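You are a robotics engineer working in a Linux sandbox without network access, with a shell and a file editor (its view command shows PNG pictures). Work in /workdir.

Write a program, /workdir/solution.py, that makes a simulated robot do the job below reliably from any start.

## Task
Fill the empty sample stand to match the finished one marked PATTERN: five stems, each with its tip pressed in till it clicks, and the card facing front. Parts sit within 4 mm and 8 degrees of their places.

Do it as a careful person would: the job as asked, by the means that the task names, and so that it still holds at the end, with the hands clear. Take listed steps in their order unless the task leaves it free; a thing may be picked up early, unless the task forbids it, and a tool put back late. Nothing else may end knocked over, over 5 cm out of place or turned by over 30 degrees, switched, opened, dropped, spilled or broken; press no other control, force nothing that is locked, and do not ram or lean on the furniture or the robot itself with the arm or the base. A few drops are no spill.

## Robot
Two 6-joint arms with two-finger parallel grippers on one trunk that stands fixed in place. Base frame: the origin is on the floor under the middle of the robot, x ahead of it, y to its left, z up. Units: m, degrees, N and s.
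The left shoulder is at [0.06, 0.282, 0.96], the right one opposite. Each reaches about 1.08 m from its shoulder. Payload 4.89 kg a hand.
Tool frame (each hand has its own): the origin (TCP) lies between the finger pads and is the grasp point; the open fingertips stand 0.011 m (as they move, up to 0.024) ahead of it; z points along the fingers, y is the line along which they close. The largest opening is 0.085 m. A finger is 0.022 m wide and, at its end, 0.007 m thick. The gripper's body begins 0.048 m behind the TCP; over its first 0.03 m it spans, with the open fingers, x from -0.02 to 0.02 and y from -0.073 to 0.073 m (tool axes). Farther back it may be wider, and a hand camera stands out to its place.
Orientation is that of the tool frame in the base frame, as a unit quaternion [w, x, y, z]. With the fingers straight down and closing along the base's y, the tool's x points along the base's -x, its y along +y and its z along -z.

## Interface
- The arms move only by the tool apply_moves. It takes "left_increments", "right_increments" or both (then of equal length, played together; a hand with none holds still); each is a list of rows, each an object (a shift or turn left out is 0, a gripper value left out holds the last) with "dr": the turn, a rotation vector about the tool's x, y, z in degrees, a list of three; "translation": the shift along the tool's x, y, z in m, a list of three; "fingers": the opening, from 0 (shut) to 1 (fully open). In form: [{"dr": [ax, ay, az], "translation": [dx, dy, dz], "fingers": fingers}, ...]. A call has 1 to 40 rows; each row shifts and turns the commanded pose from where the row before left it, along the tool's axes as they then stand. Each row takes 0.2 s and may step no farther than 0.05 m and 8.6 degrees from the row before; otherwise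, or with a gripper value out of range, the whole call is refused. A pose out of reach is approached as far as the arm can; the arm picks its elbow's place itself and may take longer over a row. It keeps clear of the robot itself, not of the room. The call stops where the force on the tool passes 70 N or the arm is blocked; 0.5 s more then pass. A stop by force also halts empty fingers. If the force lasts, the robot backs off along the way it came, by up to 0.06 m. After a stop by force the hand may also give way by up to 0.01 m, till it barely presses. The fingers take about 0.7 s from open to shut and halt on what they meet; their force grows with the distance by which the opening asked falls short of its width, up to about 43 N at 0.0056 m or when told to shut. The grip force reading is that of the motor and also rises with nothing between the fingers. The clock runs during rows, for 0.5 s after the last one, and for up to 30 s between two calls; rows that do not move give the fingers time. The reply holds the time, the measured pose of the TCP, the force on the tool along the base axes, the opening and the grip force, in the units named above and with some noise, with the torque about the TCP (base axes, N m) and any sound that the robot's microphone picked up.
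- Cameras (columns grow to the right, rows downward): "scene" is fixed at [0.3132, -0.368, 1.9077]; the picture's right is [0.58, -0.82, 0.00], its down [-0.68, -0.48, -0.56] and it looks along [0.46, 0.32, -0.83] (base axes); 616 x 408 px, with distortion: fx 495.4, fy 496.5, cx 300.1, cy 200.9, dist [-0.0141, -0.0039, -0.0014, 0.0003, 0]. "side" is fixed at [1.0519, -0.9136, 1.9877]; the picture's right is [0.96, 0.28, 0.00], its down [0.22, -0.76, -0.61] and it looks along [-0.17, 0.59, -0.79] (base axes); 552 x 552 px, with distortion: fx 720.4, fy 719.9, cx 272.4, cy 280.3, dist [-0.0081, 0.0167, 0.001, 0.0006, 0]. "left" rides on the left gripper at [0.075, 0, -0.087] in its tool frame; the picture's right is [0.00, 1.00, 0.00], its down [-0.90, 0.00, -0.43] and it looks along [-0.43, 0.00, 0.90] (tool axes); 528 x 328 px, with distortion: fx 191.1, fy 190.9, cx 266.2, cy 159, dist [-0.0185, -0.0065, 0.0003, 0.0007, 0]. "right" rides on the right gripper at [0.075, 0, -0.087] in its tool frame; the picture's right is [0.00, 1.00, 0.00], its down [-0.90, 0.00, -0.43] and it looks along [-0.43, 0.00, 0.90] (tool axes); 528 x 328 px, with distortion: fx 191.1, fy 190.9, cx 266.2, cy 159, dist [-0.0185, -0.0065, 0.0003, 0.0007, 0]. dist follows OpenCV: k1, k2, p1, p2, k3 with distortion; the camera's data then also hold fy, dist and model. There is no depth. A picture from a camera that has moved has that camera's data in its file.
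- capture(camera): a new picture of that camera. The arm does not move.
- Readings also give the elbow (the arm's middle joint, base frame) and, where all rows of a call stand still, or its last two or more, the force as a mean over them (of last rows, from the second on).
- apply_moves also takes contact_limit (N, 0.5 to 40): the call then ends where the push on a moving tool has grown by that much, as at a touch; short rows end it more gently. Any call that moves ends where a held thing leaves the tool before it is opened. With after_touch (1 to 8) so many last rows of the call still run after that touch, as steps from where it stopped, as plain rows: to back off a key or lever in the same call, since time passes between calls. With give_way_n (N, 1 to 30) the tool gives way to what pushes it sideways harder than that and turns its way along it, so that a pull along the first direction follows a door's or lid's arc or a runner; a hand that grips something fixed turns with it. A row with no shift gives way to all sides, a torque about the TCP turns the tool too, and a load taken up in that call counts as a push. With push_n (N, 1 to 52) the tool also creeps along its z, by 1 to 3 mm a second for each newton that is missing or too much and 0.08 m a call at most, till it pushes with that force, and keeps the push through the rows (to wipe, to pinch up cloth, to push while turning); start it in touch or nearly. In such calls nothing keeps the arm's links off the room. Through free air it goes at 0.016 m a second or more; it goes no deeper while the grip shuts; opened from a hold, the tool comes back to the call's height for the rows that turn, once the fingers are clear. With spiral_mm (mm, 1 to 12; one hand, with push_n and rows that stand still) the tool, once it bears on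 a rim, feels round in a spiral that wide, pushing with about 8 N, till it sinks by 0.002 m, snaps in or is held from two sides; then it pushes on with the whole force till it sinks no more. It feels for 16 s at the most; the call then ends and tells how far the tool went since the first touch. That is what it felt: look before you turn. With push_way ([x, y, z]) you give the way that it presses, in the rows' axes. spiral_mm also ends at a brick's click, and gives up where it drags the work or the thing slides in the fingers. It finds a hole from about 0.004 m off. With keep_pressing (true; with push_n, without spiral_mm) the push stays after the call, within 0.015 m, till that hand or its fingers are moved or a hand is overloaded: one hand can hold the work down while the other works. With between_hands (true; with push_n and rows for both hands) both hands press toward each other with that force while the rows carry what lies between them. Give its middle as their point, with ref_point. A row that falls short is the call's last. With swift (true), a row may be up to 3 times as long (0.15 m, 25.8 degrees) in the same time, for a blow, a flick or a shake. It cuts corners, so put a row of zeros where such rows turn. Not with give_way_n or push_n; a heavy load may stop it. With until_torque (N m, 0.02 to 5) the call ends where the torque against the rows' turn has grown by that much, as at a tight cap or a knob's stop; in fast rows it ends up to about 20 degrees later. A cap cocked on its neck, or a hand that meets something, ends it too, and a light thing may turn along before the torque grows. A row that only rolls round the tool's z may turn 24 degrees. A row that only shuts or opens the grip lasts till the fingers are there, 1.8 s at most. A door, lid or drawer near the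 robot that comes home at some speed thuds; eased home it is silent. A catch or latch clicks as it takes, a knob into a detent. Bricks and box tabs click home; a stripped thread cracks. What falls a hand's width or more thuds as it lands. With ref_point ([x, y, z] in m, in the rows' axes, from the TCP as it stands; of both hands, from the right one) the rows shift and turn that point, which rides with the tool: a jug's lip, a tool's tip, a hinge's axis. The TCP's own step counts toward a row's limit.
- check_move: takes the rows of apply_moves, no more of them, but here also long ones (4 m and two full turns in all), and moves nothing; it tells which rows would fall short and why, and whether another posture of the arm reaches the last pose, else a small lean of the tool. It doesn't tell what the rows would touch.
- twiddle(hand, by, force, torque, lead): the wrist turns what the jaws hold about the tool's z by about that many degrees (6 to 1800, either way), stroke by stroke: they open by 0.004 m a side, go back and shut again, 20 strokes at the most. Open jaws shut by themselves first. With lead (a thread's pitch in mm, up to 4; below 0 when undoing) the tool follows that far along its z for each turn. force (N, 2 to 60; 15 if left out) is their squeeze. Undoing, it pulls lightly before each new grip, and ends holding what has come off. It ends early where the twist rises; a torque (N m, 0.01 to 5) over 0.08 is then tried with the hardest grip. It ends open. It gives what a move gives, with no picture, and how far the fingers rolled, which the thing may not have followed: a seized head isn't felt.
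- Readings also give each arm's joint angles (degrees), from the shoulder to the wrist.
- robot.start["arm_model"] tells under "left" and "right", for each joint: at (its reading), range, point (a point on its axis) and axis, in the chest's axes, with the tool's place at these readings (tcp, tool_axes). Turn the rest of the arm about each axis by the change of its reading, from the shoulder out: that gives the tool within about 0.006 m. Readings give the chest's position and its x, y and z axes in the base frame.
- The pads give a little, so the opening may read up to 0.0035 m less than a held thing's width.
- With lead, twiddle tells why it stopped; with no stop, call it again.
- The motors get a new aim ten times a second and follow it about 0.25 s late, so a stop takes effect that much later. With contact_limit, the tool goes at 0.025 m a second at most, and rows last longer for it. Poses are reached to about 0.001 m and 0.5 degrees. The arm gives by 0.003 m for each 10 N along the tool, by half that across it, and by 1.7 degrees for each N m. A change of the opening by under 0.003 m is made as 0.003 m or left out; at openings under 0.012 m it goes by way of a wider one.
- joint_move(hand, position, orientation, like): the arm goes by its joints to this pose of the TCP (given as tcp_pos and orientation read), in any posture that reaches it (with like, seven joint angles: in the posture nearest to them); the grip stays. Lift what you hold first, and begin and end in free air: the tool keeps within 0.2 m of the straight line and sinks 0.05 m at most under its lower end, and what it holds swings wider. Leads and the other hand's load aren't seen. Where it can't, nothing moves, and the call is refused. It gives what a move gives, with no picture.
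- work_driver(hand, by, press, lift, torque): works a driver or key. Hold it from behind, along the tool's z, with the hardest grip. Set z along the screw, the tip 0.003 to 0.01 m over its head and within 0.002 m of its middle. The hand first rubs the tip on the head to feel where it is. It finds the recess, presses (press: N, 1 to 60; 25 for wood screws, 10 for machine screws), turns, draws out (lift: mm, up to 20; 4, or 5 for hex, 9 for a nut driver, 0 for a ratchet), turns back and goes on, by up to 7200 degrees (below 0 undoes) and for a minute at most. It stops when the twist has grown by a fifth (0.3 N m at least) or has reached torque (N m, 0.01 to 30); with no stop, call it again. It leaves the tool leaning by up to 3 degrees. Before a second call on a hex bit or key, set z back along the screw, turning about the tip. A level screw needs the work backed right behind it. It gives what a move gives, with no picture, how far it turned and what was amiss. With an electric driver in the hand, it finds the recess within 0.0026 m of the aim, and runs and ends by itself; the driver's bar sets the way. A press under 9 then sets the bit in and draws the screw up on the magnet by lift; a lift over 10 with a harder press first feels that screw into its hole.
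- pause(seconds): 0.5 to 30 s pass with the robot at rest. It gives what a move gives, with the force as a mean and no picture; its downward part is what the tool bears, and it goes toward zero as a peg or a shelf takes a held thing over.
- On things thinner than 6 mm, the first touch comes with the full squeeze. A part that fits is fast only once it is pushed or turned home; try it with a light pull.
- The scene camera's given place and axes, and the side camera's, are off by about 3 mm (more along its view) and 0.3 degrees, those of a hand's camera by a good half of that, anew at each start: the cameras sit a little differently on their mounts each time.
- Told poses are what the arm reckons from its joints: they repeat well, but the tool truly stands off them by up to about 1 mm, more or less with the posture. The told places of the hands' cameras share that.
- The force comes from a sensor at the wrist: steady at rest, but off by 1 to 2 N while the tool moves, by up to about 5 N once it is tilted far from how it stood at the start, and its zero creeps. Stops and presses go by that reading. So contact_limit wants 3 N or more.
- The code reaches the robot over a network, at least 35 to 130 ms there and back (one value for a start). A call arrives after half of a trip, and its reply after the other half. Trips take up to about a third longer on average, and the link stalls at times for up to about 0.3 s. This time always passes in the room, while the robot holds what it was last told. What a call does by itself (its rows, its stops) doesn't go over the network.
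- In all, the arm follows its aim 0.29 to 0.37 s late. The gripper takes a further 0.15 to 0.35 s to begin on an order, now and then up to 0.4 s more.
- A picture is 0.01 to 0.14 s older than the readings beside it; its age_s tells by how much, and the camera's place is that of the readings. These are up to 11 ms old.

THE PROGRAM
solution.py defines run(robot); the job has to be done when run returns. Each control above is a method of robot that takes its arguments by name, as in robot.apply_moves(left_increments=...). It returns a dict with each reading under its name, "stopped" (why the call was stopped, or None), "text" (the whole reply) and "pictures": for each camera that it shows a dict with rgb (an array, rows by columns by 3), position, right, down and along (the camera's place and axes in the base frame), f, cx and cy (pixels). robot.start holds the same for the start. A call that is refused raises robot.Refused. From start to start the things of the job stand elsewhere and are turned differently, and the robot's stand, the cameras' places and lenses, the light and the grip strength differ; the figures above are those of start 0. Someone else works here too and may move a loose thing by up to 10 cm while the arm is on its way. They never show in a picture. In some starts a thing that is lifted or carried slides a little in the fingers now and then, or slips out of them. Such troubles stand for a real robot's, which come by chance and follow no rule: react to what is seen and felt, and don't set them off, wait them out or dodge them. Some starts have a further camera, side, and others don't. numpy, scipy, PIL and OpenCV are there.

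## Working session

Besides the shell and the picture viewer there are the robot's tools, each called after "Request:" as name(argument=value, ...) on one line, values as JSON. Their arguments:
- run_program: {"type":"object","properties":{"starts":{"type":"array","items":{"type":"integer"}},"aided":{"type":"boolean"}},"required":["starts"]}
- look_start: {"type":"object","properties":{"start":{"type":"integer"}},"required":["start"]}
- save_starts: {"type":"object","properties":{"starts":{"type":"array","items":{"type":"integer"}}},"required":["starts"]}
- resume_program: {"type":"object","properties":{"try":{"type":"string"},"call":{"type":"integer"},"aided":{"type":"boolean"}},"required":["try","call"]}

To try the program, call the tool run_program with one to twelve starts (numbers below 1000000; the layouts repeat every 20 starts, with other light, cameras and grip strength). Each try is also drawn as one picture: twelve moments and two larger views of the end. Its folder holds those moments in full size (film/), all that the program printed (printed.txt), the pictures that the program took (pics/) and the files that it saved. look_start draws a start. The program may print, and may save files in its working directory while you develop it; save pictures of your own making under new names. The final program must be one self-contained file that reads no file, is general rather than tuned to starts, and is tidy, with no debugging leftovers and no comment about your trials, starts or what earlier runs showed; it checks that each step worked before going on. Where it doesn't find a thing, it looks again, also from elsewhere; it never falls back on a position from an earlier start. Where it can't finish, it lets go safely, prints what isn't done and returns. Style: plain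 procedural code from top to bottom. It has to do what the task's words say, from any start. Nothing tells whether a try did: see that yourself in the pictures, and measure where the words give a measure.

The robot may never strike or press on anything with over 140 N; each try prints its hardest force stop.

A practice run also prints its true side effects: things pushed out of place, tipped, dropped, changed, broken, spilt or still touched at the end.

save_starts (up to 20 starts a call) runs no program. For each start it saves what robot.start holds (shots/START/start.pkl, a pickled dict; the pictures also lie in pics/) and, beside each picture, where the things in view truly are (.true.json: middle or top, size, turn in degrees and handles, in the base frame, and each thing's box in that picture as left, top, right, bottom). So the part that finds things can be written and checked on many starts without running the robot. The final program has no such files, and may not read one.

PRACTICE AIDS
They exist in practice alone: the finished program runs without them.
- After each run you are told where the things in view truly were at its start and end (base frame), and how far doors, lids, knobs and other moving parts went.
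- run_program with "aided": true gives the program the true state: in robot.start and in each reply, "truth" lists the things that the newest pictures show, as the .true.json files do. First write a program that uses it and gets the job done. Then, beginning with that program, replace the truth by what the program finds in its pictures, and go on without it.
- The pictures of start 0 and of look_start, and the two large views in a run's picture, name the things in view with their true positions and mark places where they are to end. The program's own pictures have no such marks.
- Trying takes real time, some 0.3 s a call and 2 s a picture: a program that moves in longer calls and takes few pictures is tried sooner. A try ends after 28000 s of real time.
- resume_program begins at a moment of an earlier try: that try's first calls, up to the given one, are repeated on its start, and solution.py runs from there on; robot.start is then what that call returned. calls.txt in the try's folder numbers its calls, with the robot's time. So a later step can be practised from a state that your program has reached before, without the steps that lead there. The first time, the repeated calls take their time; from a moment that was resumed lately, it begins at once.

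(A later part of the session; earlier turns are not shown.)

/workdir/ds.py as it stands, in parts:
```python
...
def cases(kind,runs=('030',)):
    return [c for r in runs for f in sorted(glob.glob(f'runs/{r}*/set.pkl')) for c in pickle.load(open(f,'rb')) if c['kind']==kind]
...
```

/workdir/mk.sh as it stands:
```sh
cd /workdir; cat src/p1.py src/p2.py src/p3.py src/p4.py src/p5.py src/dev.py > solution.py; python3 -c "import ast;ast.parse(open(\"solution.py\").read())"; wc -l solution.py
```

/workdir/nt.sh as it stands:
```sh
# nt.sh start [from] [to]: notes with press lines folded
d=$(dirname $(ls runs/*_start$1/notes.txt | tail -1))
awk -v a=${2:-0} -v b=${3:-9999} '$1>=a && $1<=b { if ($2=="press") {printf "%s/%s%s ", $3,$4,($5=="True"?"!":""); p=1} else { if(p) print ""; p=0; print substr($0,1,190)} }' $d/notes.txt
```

```bash
cd /workdir; sed -n 1,380p src/p5.py
```

```text
# ---------------------------------------------------------------- looking round

SEEN = 0.24
SURE, FAIR = 1.05, 0.75


def holds(cell, hand):
    return cell.held is not None and cell.held.hand == hand


def look_from(cell, hand, pose, fingers=FULL_OPENING):
    park(cell, OTHER[hand])
    if holds(cell, hand):
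        pose, fingers = shifted(pose, 0.07 * UP), None
    travel(cell, hand, within_reach(hand, pose), fingers)
    return take(cell, hand)


def overview(cell, x):
    """Pictures of the whole bench from high up; they serve to calibrate the hands' cameras, too."""
    pics = []
    for hand, ys in (("left", (0.08, 0.3)), ("right", (-0.16, -0.4))):
        pics += [look_from(cell, hand, (np.array([x, y, 0.98]), tool(0, 15))) for y in ys]
        calibrate(cell, hand, pics[-2:])
    return pics


def find_spot(cell, pics, name, spots, near=(0.74, 0), reach=0.55):
    """Find a stand or board by its colours, off the other spots.  If it doesn't show, look again from elsewhere."""
    others = {key: spot for key, spot in spots.items() if key != name}
    cards = [bodies_of(cell, "pattern", others["pattern"])[-1]] if "pattern" in others else []
    spot, score = best_spot(screened(pics, cards), LOOKS[name], others.values(), near, reach)
    if score < 0.15:
        pics = pics + overview(cell, 0.68)
        spot, score = best_spot(screened(pics, cards), LOOKS[name], others.values(), (0.74, 0), 0.55)
    note("first" if reach > 0.2 else "found", name, spot, score)
    if score < 0.15:
        raise Setback(f"the {name} is nowhere to be seen")
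    return spot


def first_look(cell):
    """Find the stands and boards roughly, and choose where to survey them from."""
    cell.spots, cell.stations = {}, []
    pics, spots = overview(cell, (0.58, 0.5, 0.66)[cell.setbacks % 3]), {}
    for name in LOOKS:
        spots[name] = find_spot(cell, pics, name, spots)
    back = max(spots["tip board"][0] + 0.04, spots["pattern"][0] + 0.005) + 0.07
    cell.spots, cell.area = spots, (back - 0.28, back, spots["tip board"][1] - 0.25, spots["pattern"][1] + 0.2)
    for hand, ys in (("left", (spots["pattern"][1] + 0.02, spots["stand"][1] + 0.06)),
                     ("right", spots["tip board"][1] + np.array([0.09, -0.11]))):
        rows = [(back - 0.22, 0.91, 25), (back - 0.1, 0.92, 10 if back > 0.9 else 0)]
        for y, way in zip(ys, (1, -1)):
            cell.stations += [(hand, (np.array([x, y, z]), tool(0, tilt))) for x, z, tilt in rows[::way]]


def update_spots(cell, pics):
    """Measure the stands and boards.  A board is looked for afresh only while it bears what marks it out."""
    stocked = not cell.sockets or any(name in STEMS and found.nest in range(5) for name, found in cell.parts.items())
    for name, spot in list(cell.spots.items()):
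        if {"tip board": cell.card_in == name, "stem board": stocked}.get(name, True):
            spot = find_spot(cell, pics, name, cell.spots, spot, 0.13)
        nearest = sorted(pics, key=lambda pic: np.linalg.norm(pic.eye[:2] - spot[:2] + [0.08, 0]))[:3]
        cell.spots[name], support = fit_spot(cell, nearest, name, spot)
        note("spot", name, cell.spots[name], 0, support)
        if support < 0.3 and not cell.sockets:
            raise Setback(f"the {name} is not where it seemed to be")


def read_pattern(cell, pics):
    """Note which stem and tip stand in which socket; of each kind, four must show clearly."""
    sockets = holes(cell, "pattern", SOCKETS)
    for again in (False, True):
        pics = pics + (look_round(cell, sockets[2] + TIP_SEAT) if again else [])
        kinds = assign(pics, STEMS, sockets), assign(pics, TIPS, sockets + TIP_SEAT)
        note("pattern", [(name[:3], *found) for kind in kinds for name, found in kind.items()])
        if all(sum(score > SEEN for _, score in kind.values()) >= 4 for kind in kinds):
            cell.sockets = {name: index for kind in kinds for name, (index, _) in kind.items()}
            return
    raise Setback("the pattern can't be made out")


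def look_at(cell, target, options, hands=None):
    """A picture of a point from close by, or None if no free hand can get a view of it."""
    options = list(options)
    for hand in hands or hands_for(target):
        pose = None if holds(cell, hand) else viewpoint(cell, hand, target, options)
        if pose:
            return look_from(cell, hand, pose, WATCH_OPENING)
    return None


def look_round(cell, point):
    """Pictures of a point from above and from both sides."""
    above = [(0, 10), (0, -12), (90, 15), (-90, 15), (0, 0), (0, 30), (45, 30), (-45, 30)]
    aside = [[(side * azimuth, slope) for slope in (38, 28) for azimuth in (60, 90, 30, 120, 150, 0)] for side in (1, -1)]
    pics = []
    for lines in (above, *aside):
        lines = [line for line in lines if all(tool(*line)[:, 2] @ unit(point - pic.eye) < 0.92 for pic in pics)]
        pic = look_at(cell, point, close_views(lines), [pics[0].hand, OTHER[pics[0].hand]] if pics else None)
        pics += [pic] if pic else []
    return pics


def done(cell, name):
    if name == "card":
        return cell.card_in == "stand"
    return at_goal(cell, name) and (name in STEMS or name in cell.pressed)


def lost(cell):
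    """The parts whose places are not known.  A tip that is pressed in goes with its stem."""
    return [name for name in RODS if name not in cell.parts and not (cell.held and cell.held.name == name)
            and not (name in cell.pressed and not done(cell, stem_for(cell, name)))]


def remember(cell, name, found):
    cell.parts[name] = found
    for tip in riders(cell, name):
        nest = found.nest if at_goal(cell, name) else None
        cell.parts[tip] = place(found.foot + TIP_SEAT[2] * found.axis, found.axis, nest=nest)


def forget(cell, name):
    for tip in riders(cell, name):
        cell.parts.pop(tip, None)
    return cell.parts.pop(name, None)


def doubt(cell, point):
    """How much it counts against a point that the fingers have shut on nothing there."""
    return 0.2 * sum(np.linalg.norm(point - miss) < 0.015 for miss in cell.misses)


def inspect(cell, point):
    """Look closely at a point and note the lost parts that are surely there.  Returns the doubtful fits."""
    pics, fits = look_round(cell, point + 0.008 * UP), []
    while pics and lost(cell):
        views = [close_up(pic, point + 0.01 * UP) for pic in screened(pics, known_parts(cell))]
        fits = [(name, identify(cell, views, name, point)) for name in lost(cell)]
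        for name, found in fits:
            found.score -= doubt(cell, middle_of(name, found)) + 0.2 * (len(pics) == 1)
        name, found = max(fits, key=lambda entry: entry[1].score)
        note("fits", len(pics), [(key[:3], fitted.score) for key, fitted in fits], name, middle_of(name, found), found.axis, found.nest)
        if found.score < SURE:
            return fits
        remember(cell, name, found)
    return []


def search(cell, pics, records):
    """Look closely at the likeliest places for the lost parts, then at the rear and the front of the bench."""
    front, back, right, left = cell.area
    checked, doubtful = [], []
    for rows in ((), (back - 0.025, front + 0.07)):
        if rows and lost(cell):
            points = grid(rows, np.arange(right + 0.08, left - 0.1, 0.16), [BENCH + 0.02])
            pics = [look_at(cell, point, close_views([(0, 5), (0, -10), (0, 20)], [0.2]))
                    for point in points[np.argsort(points[:, 1])]]
            pics = [pic for pic in pics if pic]
            records = [scenery(cell, pic) for pic in pics]
        if not (pics and lost(cell)):
            break
        chances = len(lost(cell)) + 3
        ranked = [(score - doubt(cell, point), point) for score, point in suspects(cell, pics, records, lost(cell))]
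        note("suspects", [np.r_[score, point[:2]] for score, point in ranked[:6]])
        for score, point in sorted(ranked, key=lambda entry: -entry[0]):
            if chances and lost(cell) and score > 0.3 and all(np.hypot(*(point - other)[:2]) > 0.02 for other in checked):
                chances -= 1
                checked.append(point)
                doubtful += inspect(cell, point)
    for name, found in sorted(doubtful, key=lambda entry: -entry[1].score):
        if name in lost(cell) and found.score > FAIR:
            remember(cell, name, found)


def survey(cell):
    """Look over the bench: where the stands, boards and parts are, and what is in place."""
    if not cell.sockets:
        first_look(cell)
    pics = [look_from(cell, *station) for station in cell.stations]
    update_spots(cell, pics)
    if not cell.sockets:
        measure_area(cell, pics)
        read_pattern(cell, pics)
        for names in (STEMS, TIPS):
            feet = nests(cell, next(iter(names)))[:5]
            cell.parts.update({name: place(feet[nest], nest=nest) for name, (nest, _) in assign(pics, names, feet).items()})
    shows = {name: card_shows(pics, card_pose(name, cell.spots[name]))[0] for name in ("tip board", "stand")}
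    note("card", list(shows.values()))
    cell.card_in = max(shows, key=shows.get) if max(shows.values()) > 0.05 and not cell.held else None
    standing = {name: in_nest(cell, pics, name, found.nest) for name, found in cell.parts.items() if found.nest is not None}
    note("standing", [(name[:3], found.score) for name, found in standing.items()])
    cell.parts = {name: found for name, found in {**cell.parts, **standing}.items() if found.score > SEEN}
    if not cell.held:
        cell.records = cell.records or [scenery(cell, pic) for pic in pics]
        search(cell, pics, cell.records)
        if not lost(cell):
            cell.records = screened(pics, known_parts(cell), 4)


# ---------------------------------------------------------------- picking up

def sight_part(cell, pic, name):
    """Measure a part's place in a picture taken from close over it.  Returns how far it was off."""
    old, middle = cell.parts[name], middle_of(name, cell.parts[name])
    line = middle + np.outer(np.arange(0.012, 0.12, 0.002), unit(pic.eye - middle))
    if old.nest is None and distance(line, standing_things(cell, [name, *riders(cell, name)])).min() < 0.002:
        return 0.0
    forget(cell, name)
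    view = close_up(pic, middle)
    if old.nest is None:
        found = settle([view], name, old)
        seen = found.score > FAIR - 0.1
    else:
        steps = grid(span(0.004, 0.001), span(0.006, 0.00025), [0])
        shifts = steps @ turn(UP, bearing(old.foot - pic.eye)).T
        scores = match([pic], name, old.foot + shifts, UP)
        edges = agreement([view], rod_bodies(name, old.foot, UP), shifts)
        best = np.argmax(scores / 3 + edges - abs(steps) @ [80, 10, 0])
        found = place(old.foot + shifts[best], UP, scores[best] + edges[best], old.nest)
        seen = found.score > 0.42
    note("sight", name, found.score, (found.foot - old.foot) * 1000)
    draw("sight", [pic], lambda pic: rod_bodies(name, found.foot, found.axis), found.foot)
    if not seen:
        cell.misses.append(middle_of(name, old))
        raise Setback(f"the {name} is no longer where it was")
    remember(cell, name, found)
    return np.linalg.norm(found.foot - old.foot) + 0.02 * np.linalg.norm(found.axis - old.axis)


def sight_card(cell, pic):
    old = cell.spots[cell.card_in]
    spot, support = fit_spot(cell, [pic], cell.card_in, old, 0.005)
    note("sight card", support, spot - old)
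    if support < 0.35:
        raise Setback("the card is no longer where it was")
    cell.spots[cell.card_in] = spot
    return np.linalg.norm(spot[:2] - old[:2])


def hover(cell, plan):
    """Bring the open hand over the place where it is to grip."""
    prisms, shape = obstacles(cell), hand_points(HOVER_OPENING)
    poses = [within_reach(plan.hand, shifted(plan.pose, high * UP)) for high in (0.04, 0.06, 0.08, 0.1, 0.12)]
    park(cell, OTHER[plan.hand])
    pose = next((pose for pose in poses if clearance(plan.hand, pose, shape, prisms) > 0.008), poses[-1])
    if not travel(cell, plan.hand, pose, max(HOVER_OPENING, plan.width)):
        raise Setback(f"the {plan.hand} hand fell short of its goal")


def approach(cell, name, planner):
    """Hover over a thing and look at it till its place is certain.  Returns the plan for gripping it."""
    plan, certain = planner(cell, name), False
    cell.tries[name] += plan is not None
    for _ in range(4):
        if plan is None:
            return None
        hover(cell, plan)
        if certain:
            return plan
        pic = take(cell, plan.hand)
        certain = (sight_card(cell, pic) if name == "card" else sight_part(cell, pic, name)) < 0.004
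        old, plan = plan, planner(cell, name)
        if (plan and plan.hand == old.hand and np.linalg.norm(plan.pose[0] - old.pose[0]) < 0.012
                and np.trace(plan.pose[1].T @ old.pose[1]) > 2.93):
            return plan
    raise Setback(f"the {name} could not be made out clearly")


def feel_down(cell, hand, drop):
    """Lower the hand gently.  Returns True if it touched something on the way."""
    return move(cell, hand, shifted(cell.aim[hand], -drop * UP), step=0.002, touch=3.5)


def rise(cell, hand, by):
    move(cell, hand, shifted(cell.aim[hand], by * UP), step=0.005, rest=3)


def grasp(cell, name, plan):
    """Go down round a thing and shut the fingers.  Returns the force reading of the free hand."""
    hand = plan.hand
    high = shifted(plan.pose, (cell.aim[hand][0][2] - plan.pose[0][2]) * UP)
    move(cell, hand, within_reach(hand, high), fingers=plan.width, rest=3)
    free = load(cell, hand)
    down = [within_reach(hand, pose) for pose in poses_between(hand, high, shifted(plan.pose, 0.008 * UP), 0.01)]
    touched = move(cell, hand, *down, step=0.005, touch=6) or feel_down(cell, hand, 0.008 + 0.004 * plan.endwise)
    short = measured(cell, hand)[0][2] - plan.pose[0][2]
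    note("pick", name, hand, touched, short * 1000)
    found = forget(cell, name)
    cell.pressed.discard(name)
    if touched or plan.endwise:
        rise(cell, hand, 0.0012 if touched else 0.0035)
    width = set_fingers(cell, hand, 0) if short < 0.003 else 0
    note("width", width * 1000)
    if not EMPTY < width < plan.width - 0.005:
        cell.misses += [middle_of(name, found)] if found else []
        set_fingers(cell, hand, plan.width)
        raise Setback(f"the fingers did not get hold of the {name}")
    cell.held = SimpleNamespace(name=name, hand=hand, grip=plan.grip, planned=plan.grip)
    return free


def pick(cell, name, plan):
    free = grasp(cell, name, plan)
    if name == "card":
        cell.card_in = None
    for step, risen in ((0.009, 0.009), (0.007, 0.016), (0.009, 0.025)):
        rise(cell, plan.hand, step)
        note("lift", load(cell, plan.hand) - free, opening(cell, plan.hand) * 1000)
        if name in TIPS and load(cell, plan.hand) < free - 2.1:
            rise(cell, plan.hand, 0.0005 - risen)
            release(cell)
            raise Setback(f"the {name} sticks in its board")


# ---------------------------------------------------------------- putting down

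def release(cell):
    hand, cell.held = cell.held.hand, None
    set_fingers(cell, hand, max(opening(cell, hand) + 0.012, 0.022))


def set_down(cell, upright=False):
    """Put the held thing on the bench, and see how it comes to rest."""
    name, hand, (pose, point) = cell.held.name, cell.held.hand, plan_lay(cell, upright)
    park(cell, OTHER[hand])
    travel(cell, hand, shifted(pose, 0.05 * UP))
    feel_down(cell, hand, 0.058)
    rise(cell, hand, 0.0007 if upright else 0.001)
    release(cell)
    rise(cell, hand, 0.02)
    cell.patches.append(point)
    found = dict(inspect(cell, point)).get(name)
    if found and found.score > FAIR:
        remember(cell, name, found)


def nudged(pose, numbers):
    return pose[0] + numbers[:3], turn(numbers[3:6]) @ pose[1]


def sight_goal(cell, pics, turned):
    """Measure the held thing's goal in the two hands' pictures.

    Returns it, and the shift that brings the watching camera into register with the holder's."""
    name = cell.held.name
    if name in TIPS:
        stem, steps = stem_for(cell, name), span(0.005, 0.001)
        seat, axes = goal_of(cell, name, turned)
        shifts = grid(steps, steps, [0])
        colours = np.mean([match([pic], stem, seat - TIP_SEAT + shifts, UP) for pic in pics], 0)
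        best = np.argmax(colours + edge_scores(pics, rod_bodies(stem, seat - TIP_SEAT, UP), shifts))
        goal, score, spread = (seat + shifts[best], axes), colours[best], (0.5, 0.5, 0.01)
        bodies = rod_bodies(stem, goal[0] - TIP_SEAT, UP)
    else:
        base = cell.card_to if name == "card" else "stand"
        cell.spots[base], score = fit_spot(cell, pics, base, cell.spots[base], 0.004)
        goal, spread = goal_of(cell, name, turned), (0.2, 0.2, 0.5)
        bodies = bodies_of(cell, base, cell.spots[base])
        if name in STEMS:
            bodies = [holes(cell, "stand", lathe((18.8, 9.9), at=SOCKETS[cell.sockets[stem], :2] * 1000))
                      for stem in STEMS if not done(cell, stem) and abs(cell.sockets[stem] - cell.sockets[name]) < 2]
    bodies = [local(goal, body) for body in bodies]

    def model(numbers, pic):
        return [carry(nudged(goal, numbers), body) + numbers[6:] * (pic is pics[1]) for body in bodies]

    numbers, support = fit(pics, model, np.zeros(9), (0.002, 0.002, 0.001, *spread, 0.001, 0.001, 0.001),
                           (3, 2, 1.5, 1.5), 0.04)
    note("goal", name, score, support, numbers[:3] * 1000, numbers[3:6], numbers[6:] * 1000)
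    draw("goal", pics, lambda pic: model(numbers, pic), goal[0])
    if score < 0.15:
        raise Setback(f"the place for the {name} is no longer where it was")
    return (goal[0] + numbers[:3], turn(UP, numbers[5]) @ goal[1]), numbers[6:]


def sight_held(cell, own, others):
```

```bash
cd /workdir; sed -n 381,700p src/p5.py; cat mkset.py; cat ds.py
```

```text
    """Measure the held thing's pose in the hand.  Returns how far that moves its foot.

    own are the holding hand's pictures, others the changes that the watching hand sees."""
    name, planned, pads_centre = cell.held.name, cell.held.planned, np.array([0, 0, 0.019])
    steps = span(0.016, 0.0016) if name == "card" else span(0.009, 0.001)
    shifts, trials = grid(steps, [0], steps), []
    for angle in span(20, 4):
        swung = turn([0, 1, 0], angle)
        trial = pads_centre + swung @ (planned[0] - pads_centre), swung @ planned[1]
        scores = -12 * np.linalg.norm(shifts, axis=1) - 0.012 * abs(angle)
        for views, weight in ((own, 1), (others, 0.5)):
            for view in views:
                pose, moves = compose(view.holder, trial), shifts @ view.holder[1].T
                scores += weight * edge_scores([view], [carry(pose, body) for body in SHAPES[name]], moves) / len(views)
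                if views is others and name == "card":
                    scores += 2 * card_shows([view], pose, moves) / len(views)
                elif views is others:
                    scores += 0.6 * np.tanh(cover_scores(view, name, pose, moves) / (40 if name in TIPS else 200)) / len(views)
        trials.append((scores.max(), angle, shifted(trial, shifts[scores.argmax()])))
    score, angle, trial = max(trials)
    if score < (0.7 if name in STEMS else 0.35):
        note("held", name, score)
        raise Setback(f"the {name} no longer shows between the fingers as it was taken")

    def grip_for(numbers):
        return compose(trial, (numbers[:3], turn(numbers[3:])))

    def model(numbers, view):
        return [carry(compose(view.holder, grip_for(numbers)), body) for body in SHAPES[name]]

    spread = (0.001, 0.001, 0.001, 2, 0.1, 0.1) if name == "card" else (0.001, 0.001, 0.001, 2, 2, 0.01)
    numbers, support = fit(own + others, model, np.zeros(6), spread, (2.5, 2, 1.5, 1.5))
    old, cell.held.grip = cell.held.grip, grip_for(numbers)
    note("held", name, score, angle, support, local(planned, cell.held.grip[0]) * 1000,
         Rotation.from_matrix(planned[1].T @ cell.held.grip[1]).as_rotvec(degrees=True))
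    draw("held", [own[-1], others[-1]], lambda view: model(numbers, view), carry(own[-1].holder, cell.held.grip[0]))
    return np.linalg.norm(cell.held.grip[0] - old[0])


def over_goal(cell, goal, gap):
    """The hand's pose that holds the thing so far above the mouth of its goal."""
    return compose(shifted(goal, (depth_of(cell.held.name) + gap) * UP), inverse(cell.held.grip))


def hold_over(cell, goal, gap):
    name, hand, pose = cell.held.name, cell.held.hand, over_goal(cell, goal, gap)
    if clearance(hand, pose, hand_points(0.01), obstacles(cell, partners(cell, name)), 0) < 0:
        raise Setback(f"the {name} has turned too far in the fingers")
    move(cell, hand, within_reach(hand, shifted(pose, 0.004 * UP)), pose, step=0.015, rest=2)


def line_up(cell, turned):
    """Measure the goal while the hand is raised, then the held thing as it comes down.  Returns the goal."""
    name, hand = cell.held.name, cell.held.hand
    first, empty = take(cell, hand), take(cell, OTHER[hand])
    goal, register = sight_goal(cell, [first, empty], turned)
    first.holder = empty.holder = first.pose
    own, others = [first], []
    if name == "card":
        sight_held(cell, own, [empty])
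    stem = rod_bodies(stem_for(cell, name), goal[0] - TIP_SEAT, UP) if name in TIPS else []
    for gap in (0.016, 0.008, 0.012, 0.008):
        hold_over(cell, goal, gap)
        near, far = take(cell, hand), take(cell, OTHER[hand])
        near.holder = far.holder = near.pose
        far.eye = far.eye - register
        side = np.sign(local(near.pose, far.eye)[1])
        finger = [body for body in finger_bodies(near.pose, opening(cell, hand))
                  if side * local(near.pose, body)[:, 1].mean() > -0.002]
        own += screened([near], stem)
        others += screened([far if name == "card" else changes(far, empty)], stem + finger)
        if sight_held(cell, own, others) < 0.0006 and len(others) > 1:
            break
    return goal


def above_goal(cell, goal):
    """How far the held thing still is above its goal."""
    return compose(measured(cell, cell.held.hand), cell.held.grip)[0][2] - goal[0][2]


def feel_round(cell, hand):
    """Let the held thing feel round for its hole under a light push."""
    cell.reading = cell.robot.apply_moves(**{hand + "_increments": [{}, {}]}, push_n=5, spiral_mm=4,
                                          push_way=(-UP @ cell.aim[hand][1]).tolist())
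    cell.aim[hand] = measured(cell, hand)
    move(cell, hand)


def lower_in(cell, goal):
    """Lower the held stem or card.  Tells whether it went "in", stood on the "rim" or met "air"."""
    hand = cell.held.hand
    touched = feel_down(cell, hand, above_goal(cell, goal) + 0.006)
    note("lower", touched, above_goal(cell, goal) * 1000)
    if touched and cell.held.name in STEMS and above_goal(cell, goal) > 0.0055:
        before = measured(cell, hand)[0]
        feel_round(cell, hand)
        note("spiral", cell.reading["stopped"], above_goal(cell, goal) * 1000, (measured(cell, hand)[0] - before) * 1000)
    return "air" if not touched else "in" if above_goal(cell, goal) < 0.0055 else "rim"


def press_in(cell, goal):
    """Press the held tip down in small steps.  Tells whether it went "in", stood on the "rim" or met "air".

    A shank that has found the bore sinks as the push grows; one that stands on the rim does not
    sink, and one that slides off the rim loses its push.
    Only a tip that has clicked counts as pressed."""
    hand, met, cell.clicked = cell.held.hand, None, False
    free = load(cell, hand)
    feel_down(cell, hand, max(above_goal(cell, goal) - 0.005, 0))
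    for _ in range(24):
        move(cell, hand, shifted(cell.aim[hand], -0.0012 * UP), rest=2)
        push, left = load(cell, hand) - free, above_goal(cell, goal)
        note("press", push, left * 1000, cell.clicked)
        if cell.clicked:
            rise(cell, hand, max(0.0006 * push - 0.001, 0.001))
            cell.pressed.add(cell.held.name)
            return "in"
        if met is None and push > 2:
            met = left
        if left < -0.002 if met is None else push > (8 if met - left < 0.0012 else 24) or met - left > 0.009:
            break
    if met is None or met < 0.001 or push < 5:
        return "air"
    return "in" if met - left > 0.0025 else "rim"


def feel_for(cell, goal):
    """Try the likeliest places round the goal in turn.  Returns True once the held thing is in."""
    name, hand = cell.held.name, cell.held.hand
    offsets = grid(span(0.0072, 0.0004), span(0.004, 0.0004), [0])
    apart = np.linalg.norm(offsets[:, None] - offsets, axis=-1)
    belief = (1 + ((offsets / [0.002, 0.0012, 1]) ** 2).sum(1)) ** -2.0
    for _ in range(6):
        best = np.argmax((apart < 0.001) @ belief)
        hold_over(cell, shifted(goal, goal[1] @ offsets[best]), 0.004)
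        note("peck", offsets[best, :2] * 1000)
        outcome = press_in(cell, goal) if name in TIPS else lower_in(cell, goal)
        if outcome == "in":
            return True
        belief[apart[best] < (0.0037 if outcome == "air" else 0.001)] *= 0.03
        rise(cell, hand, depth_of(name) + 0.007 - min(above_goal(cell, goal), depth_of(name)))
    return False


def leave_in(cell, goal):
    """Let go of the held thing at its goal."""
    name = cell.held.name
    release(cell)
    if name == "card":
        cell.card_in = cell.card_to
    elif name in STEMS or name in cell.pressed:
        remember(cell, name, place(goal[0], nest=5 + cell.sockets[name]))
    else:
        raise Setback(f"the {name} has not clicked")


def put(cell):
    name, hand = cell.held.name, cell.held.hand
    plan = plan_put(cell, name, hand, cell.held.grip)
    if plan is None:
        raise Setback(f"the {name} can't be brought to its place as it is held")
    turned, view = plan
    park(cell, OTHER[hand])
    over_bare_bench = -0.07 * heading(cell.spots["stand"][2]) * (name != "card")
    if not travel(cell, hand, over_goal(cell, goal_of(cell, name, turned), RAISED), aside=over_bare_bench):
        raise Setback(f"the {hand} hand fell short of its goal")
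    travel(cell, OTHER[hand], view, WATCH_OPENING)
    for _ in range(2):
        goal = line_up(cell, turned)
        if feel_for(cell, goal):
            leave_in(cell, goal)
            park(cell, OTHER[hand])
            return
        hold_over(cell, goal, RAISED)
    raise Setback(f"the {name} would not go in")


# ---------------------------------------------------------------- the job

MOST_TRIES = 9


def strayed(cell, name):
    """Whether a part lies on the stand."""
    return (name in cell.parts and name not in cell.pressed and lies(cell.parts[name])
            and distance(middle_of(name, cell.parts[name])[None] * [1, 1, 0],
                         [prism(cell.spots["stand"], *STAND_BOXES[0])])[0] < 0.005)


def unfinished(cell):
    """What is still to do, in order: what is loose on the stand, stems, tips, card."""
    order = sorted(RODS, key=lambda name: (not at_goal(cell, name), not strayed(cell, name), name in TIPS,
                                           cell.sockets.get(name, 0)))
    return [name for name in [*order, "card"] if not done(cell, name)]


def ready(cell, name):
    if name == "card":
        return cell.card_in == "tip board"
    return name in cell.parts and (name in STEMS or done(cell, stem_for(cell, name)))


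def make_room(cell, name):
    """Stand the stems that hem in a part on the bench."""
    for stem in in_the_way(cell, name):
        plan = approach(cell, stem, plan_pick)
        if plan:
            cell.tries[name] += 0.5
            pick(cell, stem, plan)
            set_down(cell, upright=True)
            inspect(cell, middle_of(name, forget(cell, name)) - 0.005 * UP)
        if name not in cell.parts:
            raise Setback(f"the {name} is no longer where it was")


def fit_in(cell, name):
    """Bring a thing to its place, or else to a handier place on the bench."""
    plan = approach(cell, name, plan_pick) if ready(cell, name) else None
    if plan and name in TIPS and at_goal(cell, name):
        grasp(cell, name, plan)
        press_in(cell, goal_of(cell, name))
        leave_in(cell, goal_of(cell, name))
    elif plan:
        pick(cell, name, plan)
        put(cell)
    elif name in RODS and (strayed(cell, name) or ready(cell, name) and lies(cell.parts[name])):
        if strayed(cell, name):
            make_room(cell, name)
        plan = approach(cell, name, plan_rescue)
        if plan:
            pick(cell, name, plan)
            set_down(cell)


def work(cell, stuck):
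    """Take on the first thing that can be done; the card waits for the rest unless the job is stuck.

    Returns False if there was nothing."""
    left, before = unfinished(cell), dict(cell.tries)
    for name in sorted(left, key=lambda name: (name == "card", cell.tries[name] > 3)):
        if cell.tries[name] < MOST_TRIES and (name != "card" or stuck or len(left) == 1):
            fit_in(cell, name)
        if cell.tries != before:
            return True
    return False


def withdraw(cell):
    for hand in sorted(SIDE, key=lambda hand: -cell.aim[hand][0][2]):
        park(cell, hand)


def retry_card(cell):
    """Try the stand again with the held card; every other time, give it back to its board for a new grip."""
    cell.tries["card"] += 1
    cell.card_to = "tip board" if cell.tries["card"] % 2 else "stand"
    put(cell)


def run(robot):
    cell = SimpleNamespace(robot=robot, reading=robot.start, aim={}, mounts={}, lens_shift={}, white={}, held=None,
                           clicked=False, setbacks=0, area=(0.70, 0.77, -0.45, 0.45), spots={}, parts={},
                           sockets={}, stations=[], records=[], misses=[], patches=[], pressed=set(), card_in="tip board",
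                           card_to="stand", tries=dict.fromkeys([*RODS, "card"], 0))
    for hand in SIDE:
        pose, raw = measured(cell, hand), robot.start["pictures"][hand]
        cell.aim[hand], cell.lens_shift[hand], cell.white[hand] = pose, np.zeros(3), np.float32([200] * 3)
        cell.mounts[hand] = local(pose, raw["position"]), np.array([raw["right"], raw["down"], raw["along"]]) @ pose[1]
    idle = 0
    for rounds_left in range(40, 0, -1):
        try:
            if cell.held and (cell.held.name in RODS or cell.tries["card"] >= MOST_TRIES or rounds_left < 5):
                set_down(cell, upright=cell.held.name == "card")
            withdraw(cell)
            survey(cell)
            if cell.held:
                retry_card(cell)
            elif not unfinished(cell) or idle == 3 or rounds_left < 5:
                withdraw(cell)
                break
            idle, cell.card_to = idle + 1, "stand"
            while work(cell, stuck=idle > 1):
                idle = 0
        except (Setback, robot.Refused) as trouble:
            idle, cell.setbacks = 0, cell.setbacks + 1
            print("Setback:", trouble)
            note("SETBACK", trouble)
    print("Not done: " + ", ".join(unfinished(cell)) if unfinished(cell) else "The stand matches the pattern.")
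# collect the inputs of look_round / suspects / plan_rescue with the truth, by replay
from rp import *
import multiprocessing as mp, copy
def pack(p):
    w=p.raw['rgb'].reshape(-1,3).sum(0)/p.image.reshape(-1,3).astype(float).sum(0)
    d={k:v for k,v in vars(p).items() if k not in('image','mask','raw')}
    return dict(d=d,w=w,mask=np.packbits(p.mask>0.5),raw={k:v for k,v in p.raw.items() if k!='rgb'})
def snap(cell): return copy.deepcopy({k:v for k,v in vars(cell).items() if k not in('robot','reading','records')})
def one(d):
    out=[]
    def patch(G):
        lr,su,pr=G['look_round'],G['suspects'],G['approach']
        def T(): return copy.deepcopy(G['REC'].truth)
        def look_round(cell,point):
            pics=lr(cell,point); out.append(dict(kind='inspect',d=d,i=len(G['REC'].log)-1,cell=snap(cell),point=point,pics=[pack(p) for p in pics],lost=G['lost'](cell),T=T(),records=[pack(p) for p in cell.records])); return pics
        def suspects(cell,pics,records,names):
            out.append(dict(kind='suspects',d=d,i=len(G['REC'].log)-1,cell=snap(cell),pics=[pack(p) for p in pics],records=[pack(p) for p in records],lost=names,T=T())); return su(cell,pics,records,names)
        def approach(cell,name,planner):
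            if planner is G['plan_rescue']: out.append(dict(kind='rescue',d=d,i=len(G['REC'].log)-1,cell=snap(cell),name=name,T=T()))
            return pr(cell,name,planner)
        sp=G['sight_part']
        def sight_part(cell,pic,name):
            out.append(dict(kind='sight',d=d,i=len(G['REC'].log)-1,cell=snap(cell),name=name,pics=[pack(pic)],T=T())); return sp(cell,pic,name)
        lu,tk=G['line_up'],G['take']
        def line_up(cell,turned):
            c=dict(kind='lineup',d=d,i=len(G['REC'].log)-1,cell=snap(cell),turned=turned,pics=[],Ts=[],width=[]); out.append(c)
            def take(cell,hand):
                p=tk(cell,hand); c['pics'].append(pack(p)); c['Ts'].append(T()); c['width'].append(G['opening'](cell,cell.held.hand)); return p
            G['take']=take
            try: return lu(cell,turned)
            finally: G['take']=tk
        G.update(line_up=line_up,print=lambda *a:None,sight_part=sight_part,look_round=look_round,suspects=suspects,approach=approach)
    try: replay(d,patch=patch)
    except Exception as e: print(d,repr(e))
    pickle.dump(out,open(d+'/set.pkl','wb')); return d,len(out)
if __name__=='__main__':
    cv2.setNumThreads(1)
    for o in mp.Pool(2).imap_unordered(one,[d for r in sys.argv[1:] for d in sorted(glob.glob(f'runs/{r}*'))],1): print(*o,flush=True)
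from rp import *
import copy
def prog(code=None):
    G={}; exec(compile(code or src('p1','p2','p3','p4','p5')+'\ndef note(*a): pass\ndef draw(*a): pass\n','sol','exec'),G); return G
def unpack(q):
    raw=dict(q['raw']); raw['rgb']=cv2.imread(raw['file'])[...,::-1].copy(); h,w=raw['rgb'].shape[:2]
    from types import SimpleNamespace
    return SimpleNamespace(**q['d'],raw=raw,image=np.float32(raw['rgb']/q['w']),mask=np.unpackbits(q['mask'])[:h*w].reshape(h,w).astype(np.float32))
def cases(kind,runs=('030',)):
    return [c for r in runs for f in sorted(glob.glob(f'runs/{r}*/set.pkl')) for c in pickle.load(open(f,'rb')) if c['kind']==kind]
def mk(c):
    from types import SimpleNamespace
    cell=SimpleNamespace(**copy.deepcopy(c['cell'])); cell.records=[unpack(q) for q in c.get('records',[])]; return cell
def tr(c,n): return c['T'][TN.get(n,n)]
```

```bash
cd /workdir; sh mk.sh; cat mkset.log; free -m; cat t69.py; cat rp.py; cat t67.py
```

```text
2062 solution.py
runs/034_start208 36
runs/034_start209 35
runs/034_start211 37
runs/034_start210 34
               total        used        free      shared  buff/cache   available
Mem:            3984        2029        1581          13         625        1954
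Swap:              0           0           0
# pecks per put in natural runs
import glob,re,sys,collections,numpy as np
P=collections.defaultdict(list)
for f in sorted(sum((glob.glob(f'runs/{r}*/notes.txt') for r in sys.argv[1:]),[])):
    name=None
    for l in open(f):
        m=re.match(r'\d+ goal (card|\w+ stem|\w+ \w+)',l)
        if m: name=m[1]; name='stem' if 'stem' in name else name; P[name].append([0,0,f[14:17],l.split()[0]])
        if ' peck ' in l: P[name][-1][0]+=1
        if ' spiral ' in l: P[name][-1][1]+=1
for k,v in P.items(): print(k,len(v),'pecks',np.bincount([x[0] for x in v]),'spirals',sum(x[1]>0 for x in v),[x[2]+':'+x[3] for x in v if x[0]>3])
"""replay a logged run offline"""
from dv import *
import os,sys
np.set_printoptions(precision=3,suppress=True,linewidth=200)
def folder(s):
    return s if isinstance(s,str) and '_' in s and os.path.isdir(s) else os.path.dirname(sorted(glob.glob(f'runs/*_start{s}/notes.txt'))[-1])
def loadlog(s):
    d=folder(s); L=pickle.load(open(d+'/log.pkl','rb'))
    fs=[f for f in sorted(glob.glob(d+'/pics/*.png'),key=lambda f:int(os.path.basename(f).split('_')[0])) if not os.path.basename(f).startswith('000_')]
    i=0
    for n,k,r in L:
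        if not isinstance(r,dict): continue
        for c,p in r['pictures'].items():
            if n=='start': f=d+f'/pics/000_{c}.png'
            else: f=fs[i]; i+=1; assert c in f,(f,c)
            p['rgb']=cv2.imread(f)[...,::-1].copy(); p['file']=f
    return L
class Stop(BaseException): pass
class Fake:
    replay=1
    class Refused(Exception): pass
    def __init__(s,L,upto=1e9): s.L=L; s.i=0; s.start=L[0][2]; s.upto=upto
    def __getattr__(s,n):
        def f(**k):
            s.i+=1
            if s.i>=min(len(s.L),s.upto) or s.L[s.i][0]!=n or set(s.L[s.i][1])!=set(k): print('replay stops at',s.i); raise Stop
            if isinstance(s.L[s.i][2],str): raise s.Refused(s.L[s.i][2])
            return s.L[s.i][2]
        return f
def replay(s,upto=1e9,code=None,patch=None):
    G={}; exec(compile(code or open(folder(s)+'/solution.py').read(),'sol','exec'),G); G['LIMIT']=1e9; S=G['SKETCH']
    def dr(tag,pics,model,at):
        for p in pics:
            im=draw(G,p,model(p),scale=4); big=cv2.resize(p.mask,None,fx=4,fy=4,interpolation=cv2.INTER_NEAREST)
            im[...,2]=np.where(big>0.5,im[...,2],np.maximum(im[...,2],70))
            S.append((len(G['REC'].log)-1,tag,crop(G,p,im,at+0.008*G['UP'],40,4)))
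    G['draw']=dr
    if patch: patch(G)
    try: G['run'](Fake(loadlog(s),upto))
    except Stop: pass
    return G
def show(G,sel=lambda i,t:True,cols=4,n=16):
    S=[x for x in G['SKETCH'] if sel(x[0],x[1])][:n]
    sheet([x[2][::-1,::-1] for x in S],cols,'v/a.png',1,['%d %s'%x[:2] for x in S])
from ds import *
ims=[];lab=[]; calls=list(map(int,sys.argv[2:]))
def patch(G):
    sh=G['sight_held']
    def sight_held(cell,own,others):
        r=sh(cell,own,others); i=len(G['REC'].log)-1
        if i in calls:
            T=G['REC'].truth; n=cell.held.name; t=T[TN.get(n,n)]; s=T['empty sample stand']; sp=(*s['centre'][:2],s['yaw']+90)
            pl=G['compose'](own[-1].holder,cell.held.planned); es=G['compose'](own[-1].holder,cell.held.grip); h=G['RODS'][n].length/2
            print(i,n,'true-planned',(G['local'](pl,t['centre'])*1000-[0,0,h*1000]).round(1),'true-est',(G['local'](es,t['centre'])*1000-[0,0,h*1000]).round(1),'eyes',G['local'](pl,own[-1].eye).round(3),G['local'](pl,others[-1].eye).round(3))
            foot=np.array(t['centre'])-h*pl[1][:,2]
            for p in(own[-1],others[-1]):
                B=G['rod_bodies'](n,foot,pl[1][:,2])+[G['carry'](G['on_bench'](sp),G['lathe']((18.8,9.9),at=k[:2]*1000)) for k in G['SOCKETS']]+G['bodies_of'](cell,'stand',sp)
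                ims.append(crop(G,p,draw(G,p,B,scale=4),foot,55,4)[::-1,::-1]); lab.append(str(i))
        return r
    G['sight_held']=sight_held
replay(sys.argv[1],upto=max(calls)+1,patch=patch)
sheet(ims,4,'v/a.png',1,lab)
```

Request:
run_program(starts=[218,219,220,221,222,223,224,225,226,227], aided=true)

```text
start 218: the simulator could not run this start; take another

start 219: the simulator could not run this start; take another

start 220: the simulator could not run this start; take another

start 221: the simulator could not run this start; take another

start 222: the simulator could not run this start; take another

start 223: the simulator could not run this start; take another

start 224: the program ran to its end; ended at 1915 s after 589 calls; force stops 0; side effects: none; picture: runs/035_start224/film.png
truly, at the start (base frame, m): empty sample stand middle [0.876, 0.028, 0.765], turned -93.0 degrees; header card middle [0.906, -0.23, 0.808], turned -90.0 degrees; pink sample stem middle [0.771, 0.25, 0.784], turned -91.0 degrees; white sample stem middle [0.774, 0.389, 0.784], turned -91.0 degrees; blue sample stem middle [0.77, 0.204, 0.784], turned -91.0 degrees; gold sample stem middle [0.773, 0.343, 0.784], turned -91.0 degrees; green sample stem middle [0.772, 0.297, 0.784], turned -91.0 degrees; mascara brush middle [0.931, -0.12, 0.754], turned -178.0 degrees; silicone tip middle [0.836, -0.441, 0.756], turned -50.0 degrees; large flocked tip middle [0.831, -0.272, 0.774], turned -90.0 degrees; steel ball tip middle [0.831, -0.23, 0.771], turned -90.0 degrees; lip brush middle [0.723, -0.122, 0.754], turned -159.0 degrees; stem board middle [0.772, 0.297, 0.756], turned -91.0 degrees; pattern stand middle [0.9, 0.31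, 0.803], turned -93.0 degrees
truly, at the end (base frame, m): empty sample stand middle [0.878, 0.028, 0.765], turned -94.0 degrees; header card middle [0.9, 0.026, 0.813], turned -94.0 degrees; pink sample stem middle [0.87, 0.113, 0.785], turned -140.0 degrees; white sample stem middle [0.867, 0.071, 0.785], turned -109.0 degrees; blue sample stem middle [0.864, 0.029, 0.785], turned -109.0 degrees; gold sample stem middle [0.861, -0.013, 0.785], turned -111.0 degrees; green sample stem middle [0.858, -0.054, 0.785], turned -109.0 degrees; mascara brush middle [0.869, 0.113, 0.824], turned -106.0 degrees; silicone tip middle [0.867, 0.071, 0.821], turned -127.0 degrees; large flocked tip middle [0.864, 0.029, 0.822], turned -48.0 degrees; steel ball tip middle [0.861, -0.013, 0.819], turned -49.0 degrees; lip brush middle [0.858, -0.054, 0.824], turned -161.0 degrees; tip tray middle [0.795, 0.669, 0.757], turned 0.0 degrees; stem board middle [0.772, 0.296, 0.756], turned -91.0 degrees
truly, parts that move: right press trigger slides from 0 (shut) to 3 (open) mm: -0 at the start, -0 to -0 on the way, -0 at the end; staking pin slides from 0 (shut) to 6 (open) mm: -0 at the start, -0 to -0 on the way, -0 at the end
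Setback: the silicone tip is no longer where it was
Setback: the fingers did not get hold of the mascara brush
Setback: the mascara brush slipped out of the fingers
The stand matches the pattern.

start 225: the simulator could not run this start; take another

start 226: the simulator could not run this start; take another

start 227: the simulator could not run this start; take another
```

```bash
cd /workdir; cat mkset.log | wc -l; free -m; df -h /workdir /tmp | cat; ps aux --sort=-rss | head -5 | cut -c1-160; ls runs | tail -12; du -sh runs
```

```text
24
               total        used        free      shared  buff/cache   available
Mem:            3984        3092         364          13         772         891
Swap:              0           0           0
Filesystem      Size  Used Avail Use% Mounted on
/dev/vda        252G  8.3G   73G  11% /
/dev/vda        252G  8.3G   73G  11% /
USER       PID %CPU %MEM    VSZ   RSS TTY      STAT START   TIME COMMAND
root         1  0.6  0.3  68440 15504 ?        S<Ll 00:18   3:36 /process_api --firecracker-init --addr 0.0.0.0:2024 --max-ws-buffer-size 32768 --block-local-co
034_start216
034_start217
035_start218
035_start219
035_start220
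035_start221
035_start222
035_start223
035_start224
035_start225
035_start226
035_start227
5.0G	runs
```

```bash
cd /workdir; while pgrep -f mkset.py >/dev/null; do sleep 5; done; cat mkset.log | wc -l; grep -v '^runs/[0-9_a-z]* [0-9]*$' mkset.log; ls runs/035_start218; sh nt.sh 224 0 600 | grep -v 'press\|lift\|spot\|found' | cut -c1-170 | sed -n 1,200p | grep -n -B6 -A3 SETBACK
```

```text
Still running in the background as job /tmp/bash_jobs.1000/3de5e88f65cb (pid 8729).
```

```bash
cd /workdir; cat mkset.log | tail -8; ps aux --sort=-rss | head -5 | cut -c1-190; cat /tmp/bash_jobs.1000/3de5e88f65cb/stdout
```

```text
runs/033_start189 33
runs/033_start191 38
runs/033_start190 43
runs/033_start193 48
runs/033_start194 28
runs/033_start195 29
runs/033_start192 96
runs/033_start197 36
USER       PID %CPU %MEM    VSZ   RSS TTY      STAT START   TIME COMMAND
root         1  0.6  0.3  67932 15012 ?        S<Ll 00:18   3:38 /process_api --firecracker-init --addr 0.0.0.0:2024 --max-ws-buffer-size 32768 --block-local-connections --log-vsock-port 500
```

```bash
cd /workdir; pkill -f mkset.py; kill -- -$(cat /tmp/bash_jobs.1000/3de5e88f65cb/pid); sleep 1; wc -l mkset.log; for d in runs/03[134]_*; do [ $d/set.pkl -nt mkset.py ] || echo missing $d; done; grep -v '^runs/[0-9_a-z]* [0-9]*$' mkset.log; free -m; sh nt.sh 224 0 600 | grep -v 'press\|spot\|found' | cut -c1-170 | grep -B7 -A3 SETBACK; cat dv.py
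```

```text
29 mkset.log
missing runs/033_start196
               total        used        free      shared  buff/cache   available
Mem:            3984         311        3721          13         151        3673
Swap:              0           0           0
153 goal green stem 0.496 0.553 [0.215 -0.231 -0.134] [-0.012 0.007 0.001] [0.848 0.367 0.721]
156 held green stem 1.3 0 0.673 [-0.034 -0.130 0.326] [0.352 0.242 0.000]
159 held green stem 1.3 0 0.553 [-0.030 -0.077 -0.075] [0.273 0.268 0.000]
160 peck [0.000 0.000]
161 lower True 10.1
163 spiral None 1.2 [-0.400 -0.700 -8.9]
168 sight silicone tip 0.120 [-5.2 3.6 0.000]
168 SETBACK the silicone tip is no longer where it was
186 card [0.198 0.006]
186 standing [[flo 0.601] [ste 0.583] [pin 0.541] [whi 0.684] [blu 0.631] [gol 0.560] [gre 0.560]]
186 suspects [[1.4 0.750 -0.396] [0.627 0.774 0.342] [0.611 0.774 0.297] [0.602 0.772 0.204] [0.596 0.772 0.249] [0.581 0.775 0.390]]
--
448 peck [0.000 0.000]
449 lower True 11.4
451 peck [1.6 -0.400]
452 lower True 0.944
457 sight mascara brush 1.3 [0.234 0.655 -0.000]
461 pick mascara brush right True 3.4
462 width 0
463 SETBACK the fingers did not get hold of the mascara brush
481 card [0.006 0.282]
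481 standing [[pin 0.537] [whi 0.643] [blu 0.606] [gol 0.492] [gre 0.516] [sil 0.765] [flo 0.677] [ste 0.460] [lip 0.604]]
481 suspects [[0.854 0.930 -0.115] [0.885 0.901 -0.141] [0.825 0.900 -0.321] [0.820 0.900 -0.238] [0.645 0.957 -0.151] [0.489 0.981 -0.162]]
485 fits 2 [[mas 1.1]] mascara brush [0.929 -0.125 0.756] [0.276 0.903 -0.330] None
487 sight mascara brush 1.3 [-2.4 -2.8 -0.000]
490 pick mascara brush right False 0.307
491 width 7.6
492 SETBACK the mascara brush slipped out of the fingers
510 card [0.005 0.283]
510 standing [[pin 0.550] [whi 0.645] [blu 0.582] [gol 0.489] [gre 0.523] [sil 0.768] [flo 0.718] [ste 0.459] [lip 0.602]]
510 suspects [[1.2 0.939 -0.120] [0.805 0.901 -0.141] [0.557 0.889 -0.354] [0.507 0.897 0.122] [0.506 0.906 -0.193] [0.485 0.894 -0.246]]
import pickle,numpy as np,cv2,glob
from lib0 import sheet
import lib0
def sv(s):
    d=pickle.load(open(glob.glob(f'runs/*_start{s}/survey.pkl')[-1],'rb')); return d
def tru(s):
    st,th=lib0.load(s%20); 
    for f in glob.glob(f'runs/*_start{100+s%20}/survey.pkl'):
        d=pickle.load(open(f,'rb'))
        for t in [d['start']['truth']]+[p[4] for p in d['pics']]:
            for x in (t.get('things') if isinstance(t,dict) else t) or []: th.setdefault(x['name'],x)
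    return th
def src(*n): return ''.join(open(f'/workdir/src/{i}.py').read() for i in n)
def mkcell(G,d,cal=True):
    from types import SimpleNamespace
    cell=SimpleNamespace(area=(0.70,0.77,-0.45,0.45),spots={},card_in='tip board',reading=d['start'],mounts={},lens_shift={h:np.zeros(3) for h in G['SIDE']},white={h:np.float32([200]*3) for h in G['SIDE']})
    for h in G['SIDE']:
        pose=G['measured'](cell,h); raw=d['startpics'][h]
        cell.mounts[h]=G['local'](pose,raw['position']),np.array([raw['right'],raw['down'],raw['along']])@pose[1]
    pics=[]
    for k,(tag,h,raw,r,t) in enumerate(d['pics']):
        if k==4:
            for hh in G['SIDE']: G['calibrate'](cell,hh,[p for p in pics if p.hand==hh])
            for n in G['LOOKS']: cell.spots[n],sc=G['best_spot'](pics,G['LOOKS'][n],cell.spots.values(),(0.74,0),0.55)
            back=max(cell.spots['tip board'][0]+0.04,cell.spots['pattern'][0]+0.005)
            cell.area=(back-0.21,back+0.07,cell.spots['tip board'][1]-0.25,cell.spots['pattern'][1]+0.2)
        cell.reading=r; p=G['picture'](cell,h,raw); p.tag=tag; pics.append(p)
    return cell,pics

def logs(s,run='*'):
    return pickle.load(open(sorted(glob.glob(f'runs/{run}_start{s}/log.pkl'))[-1],'rb'))
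def things(d):
    t=d.get('truth') if isinstance(d,dict) else None
    return {x['name']:x for x in ((t.get('things') if isinstance(t,dict) else t) or [])} if t else {}
def survey_data(G,s):
    """cell, near pics, survey pics, truth"""
    if s<110:
        cell,p=mkcell(G,sv(s)); return cell,p[:4],p[4:],tru(s)
    L=logs(s,'015'); st=L[0][2]; r=st; T={}; P=[]
    for n,k,d in L:
        for a,b in things(d).items(): T.setdefault(a,b)
        if n=='capture': P.append(('near' if len(P)<4 else 'far',k['camera'],d['pictures'][k['camera']],r,None))
        else: r=d
    cell,p=mkcell(G,{'start':st,'startpics':st['pictures'],'pics':P}); return cell,p[:4],p[4:],T
TN={'pink stem':'pink sample stem','white stem':'white sample stem','blue stem':'blue sample stem','gold stem':'gold sample stem','green stem':'green sample stem','flocked tip':'large flocked tip','pattern':'pattern stand','stand':'empty sample stand','card':'header card'}
def draw(G,pic,bodies,im=None,col=(0,255,0),scale=3):
    if im is None: im=cv2.resize(pic.raw['rgb'],None,fx=scale,fy=scale,interpolation=cv2.INTER_CUBIC)
    for b in bodies:
        if ((b-pic.eye)@pic.axes[2]).min()<0.005: continue
        q=(G['project'](pic,b)+0.5)*scale-0.5
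        cv2.polylines(im,[cv2.convexHull(np.round(q*16).astype(np.int32))],True,col,1,cv2.LINE_AA,4)
    return im
def crop(G,pic,im,pt,r=40,scale=3):
    c=((G['project'](pic,np.array(pt,float))+0.5)*scale).astype(int); r*=scale
    c=np.clip(c,0,[im.shape[1],im.shape[0]])
    im=np.pad(im,((r,r),(r,r),(0,0))); return im[c[1]:c[1]+2*r,c[0]:c[0]+2*r]
```

```bash
cd /workdir; export OMP_NUM_THREADS=1 OPENBLAS_NUM_THREADS=1; cat > t71.py <<'E'
from ds import *
import collections
C=cases('lineup',('031','033','034'))
print(len(C),collections.Counter(c['cell']['held'].name for c in C))
c=[c for c in C if c['cell']['held'].name=='flocked tip'][0]
print(c['Ts'][0]['large flocked tip'],c['Ts'][2]['large flocked tip'],c['Ts'][2]['blue sample stem'],len(c['pics']),c['width'])
for c in C:
    c['Ts']=[{k:{'centre':v['centre'],'yaw':v.get('yaw'),'size':v.get('size')} for k,v in T.items()} for T in c['Ts']]
pickle.dump(C,open('lineup.pkl','wb'))
E
python3 t71.py; ls -la lineup.pkl
```

```text
334 Counter({'card': 40, 'mascara brush': 31, 'white stem': 30, 'gold stem': 30, 'silicone tip': 30, 'lip brush': 30, 'pink stem': 29, 'blue stem': 29, 'green stem': 29, 'flocked tip': 28, 'steel ball tip': 28})
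{'name': 'large flocked tip', 'centre': [0.842, -0.11, 0.874], 'size': [0.01, 0.01, 0.032], 'yaw': -107.0, 'tilt': 3, 'foot_top_z': [0.858, 0.891]} {'name': 'large flocked tip', 'centre': [0.843, -0.11, 0.845], 'size': [0.01, 0.01, 0.032], 'yaw': -107.0, 'tilt': 3, 'foot_top_z': [0.829, 0.862]} {'name': 'blue sample stem', 'centre': [0.844, -0.11, 0.785], 'size': [0.018, 0.018, 0.054], 'yaw': -101.0, 'tilt': 0, 'foot_top_z': [0.758, 0.812]} 6 [0.0097, 0.0097, 0.0097, 0.0097, 0.0097, 0.0097]
-rw-r--r-- 1 agent agent 54799327 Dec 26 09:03 lineup.pkl
```

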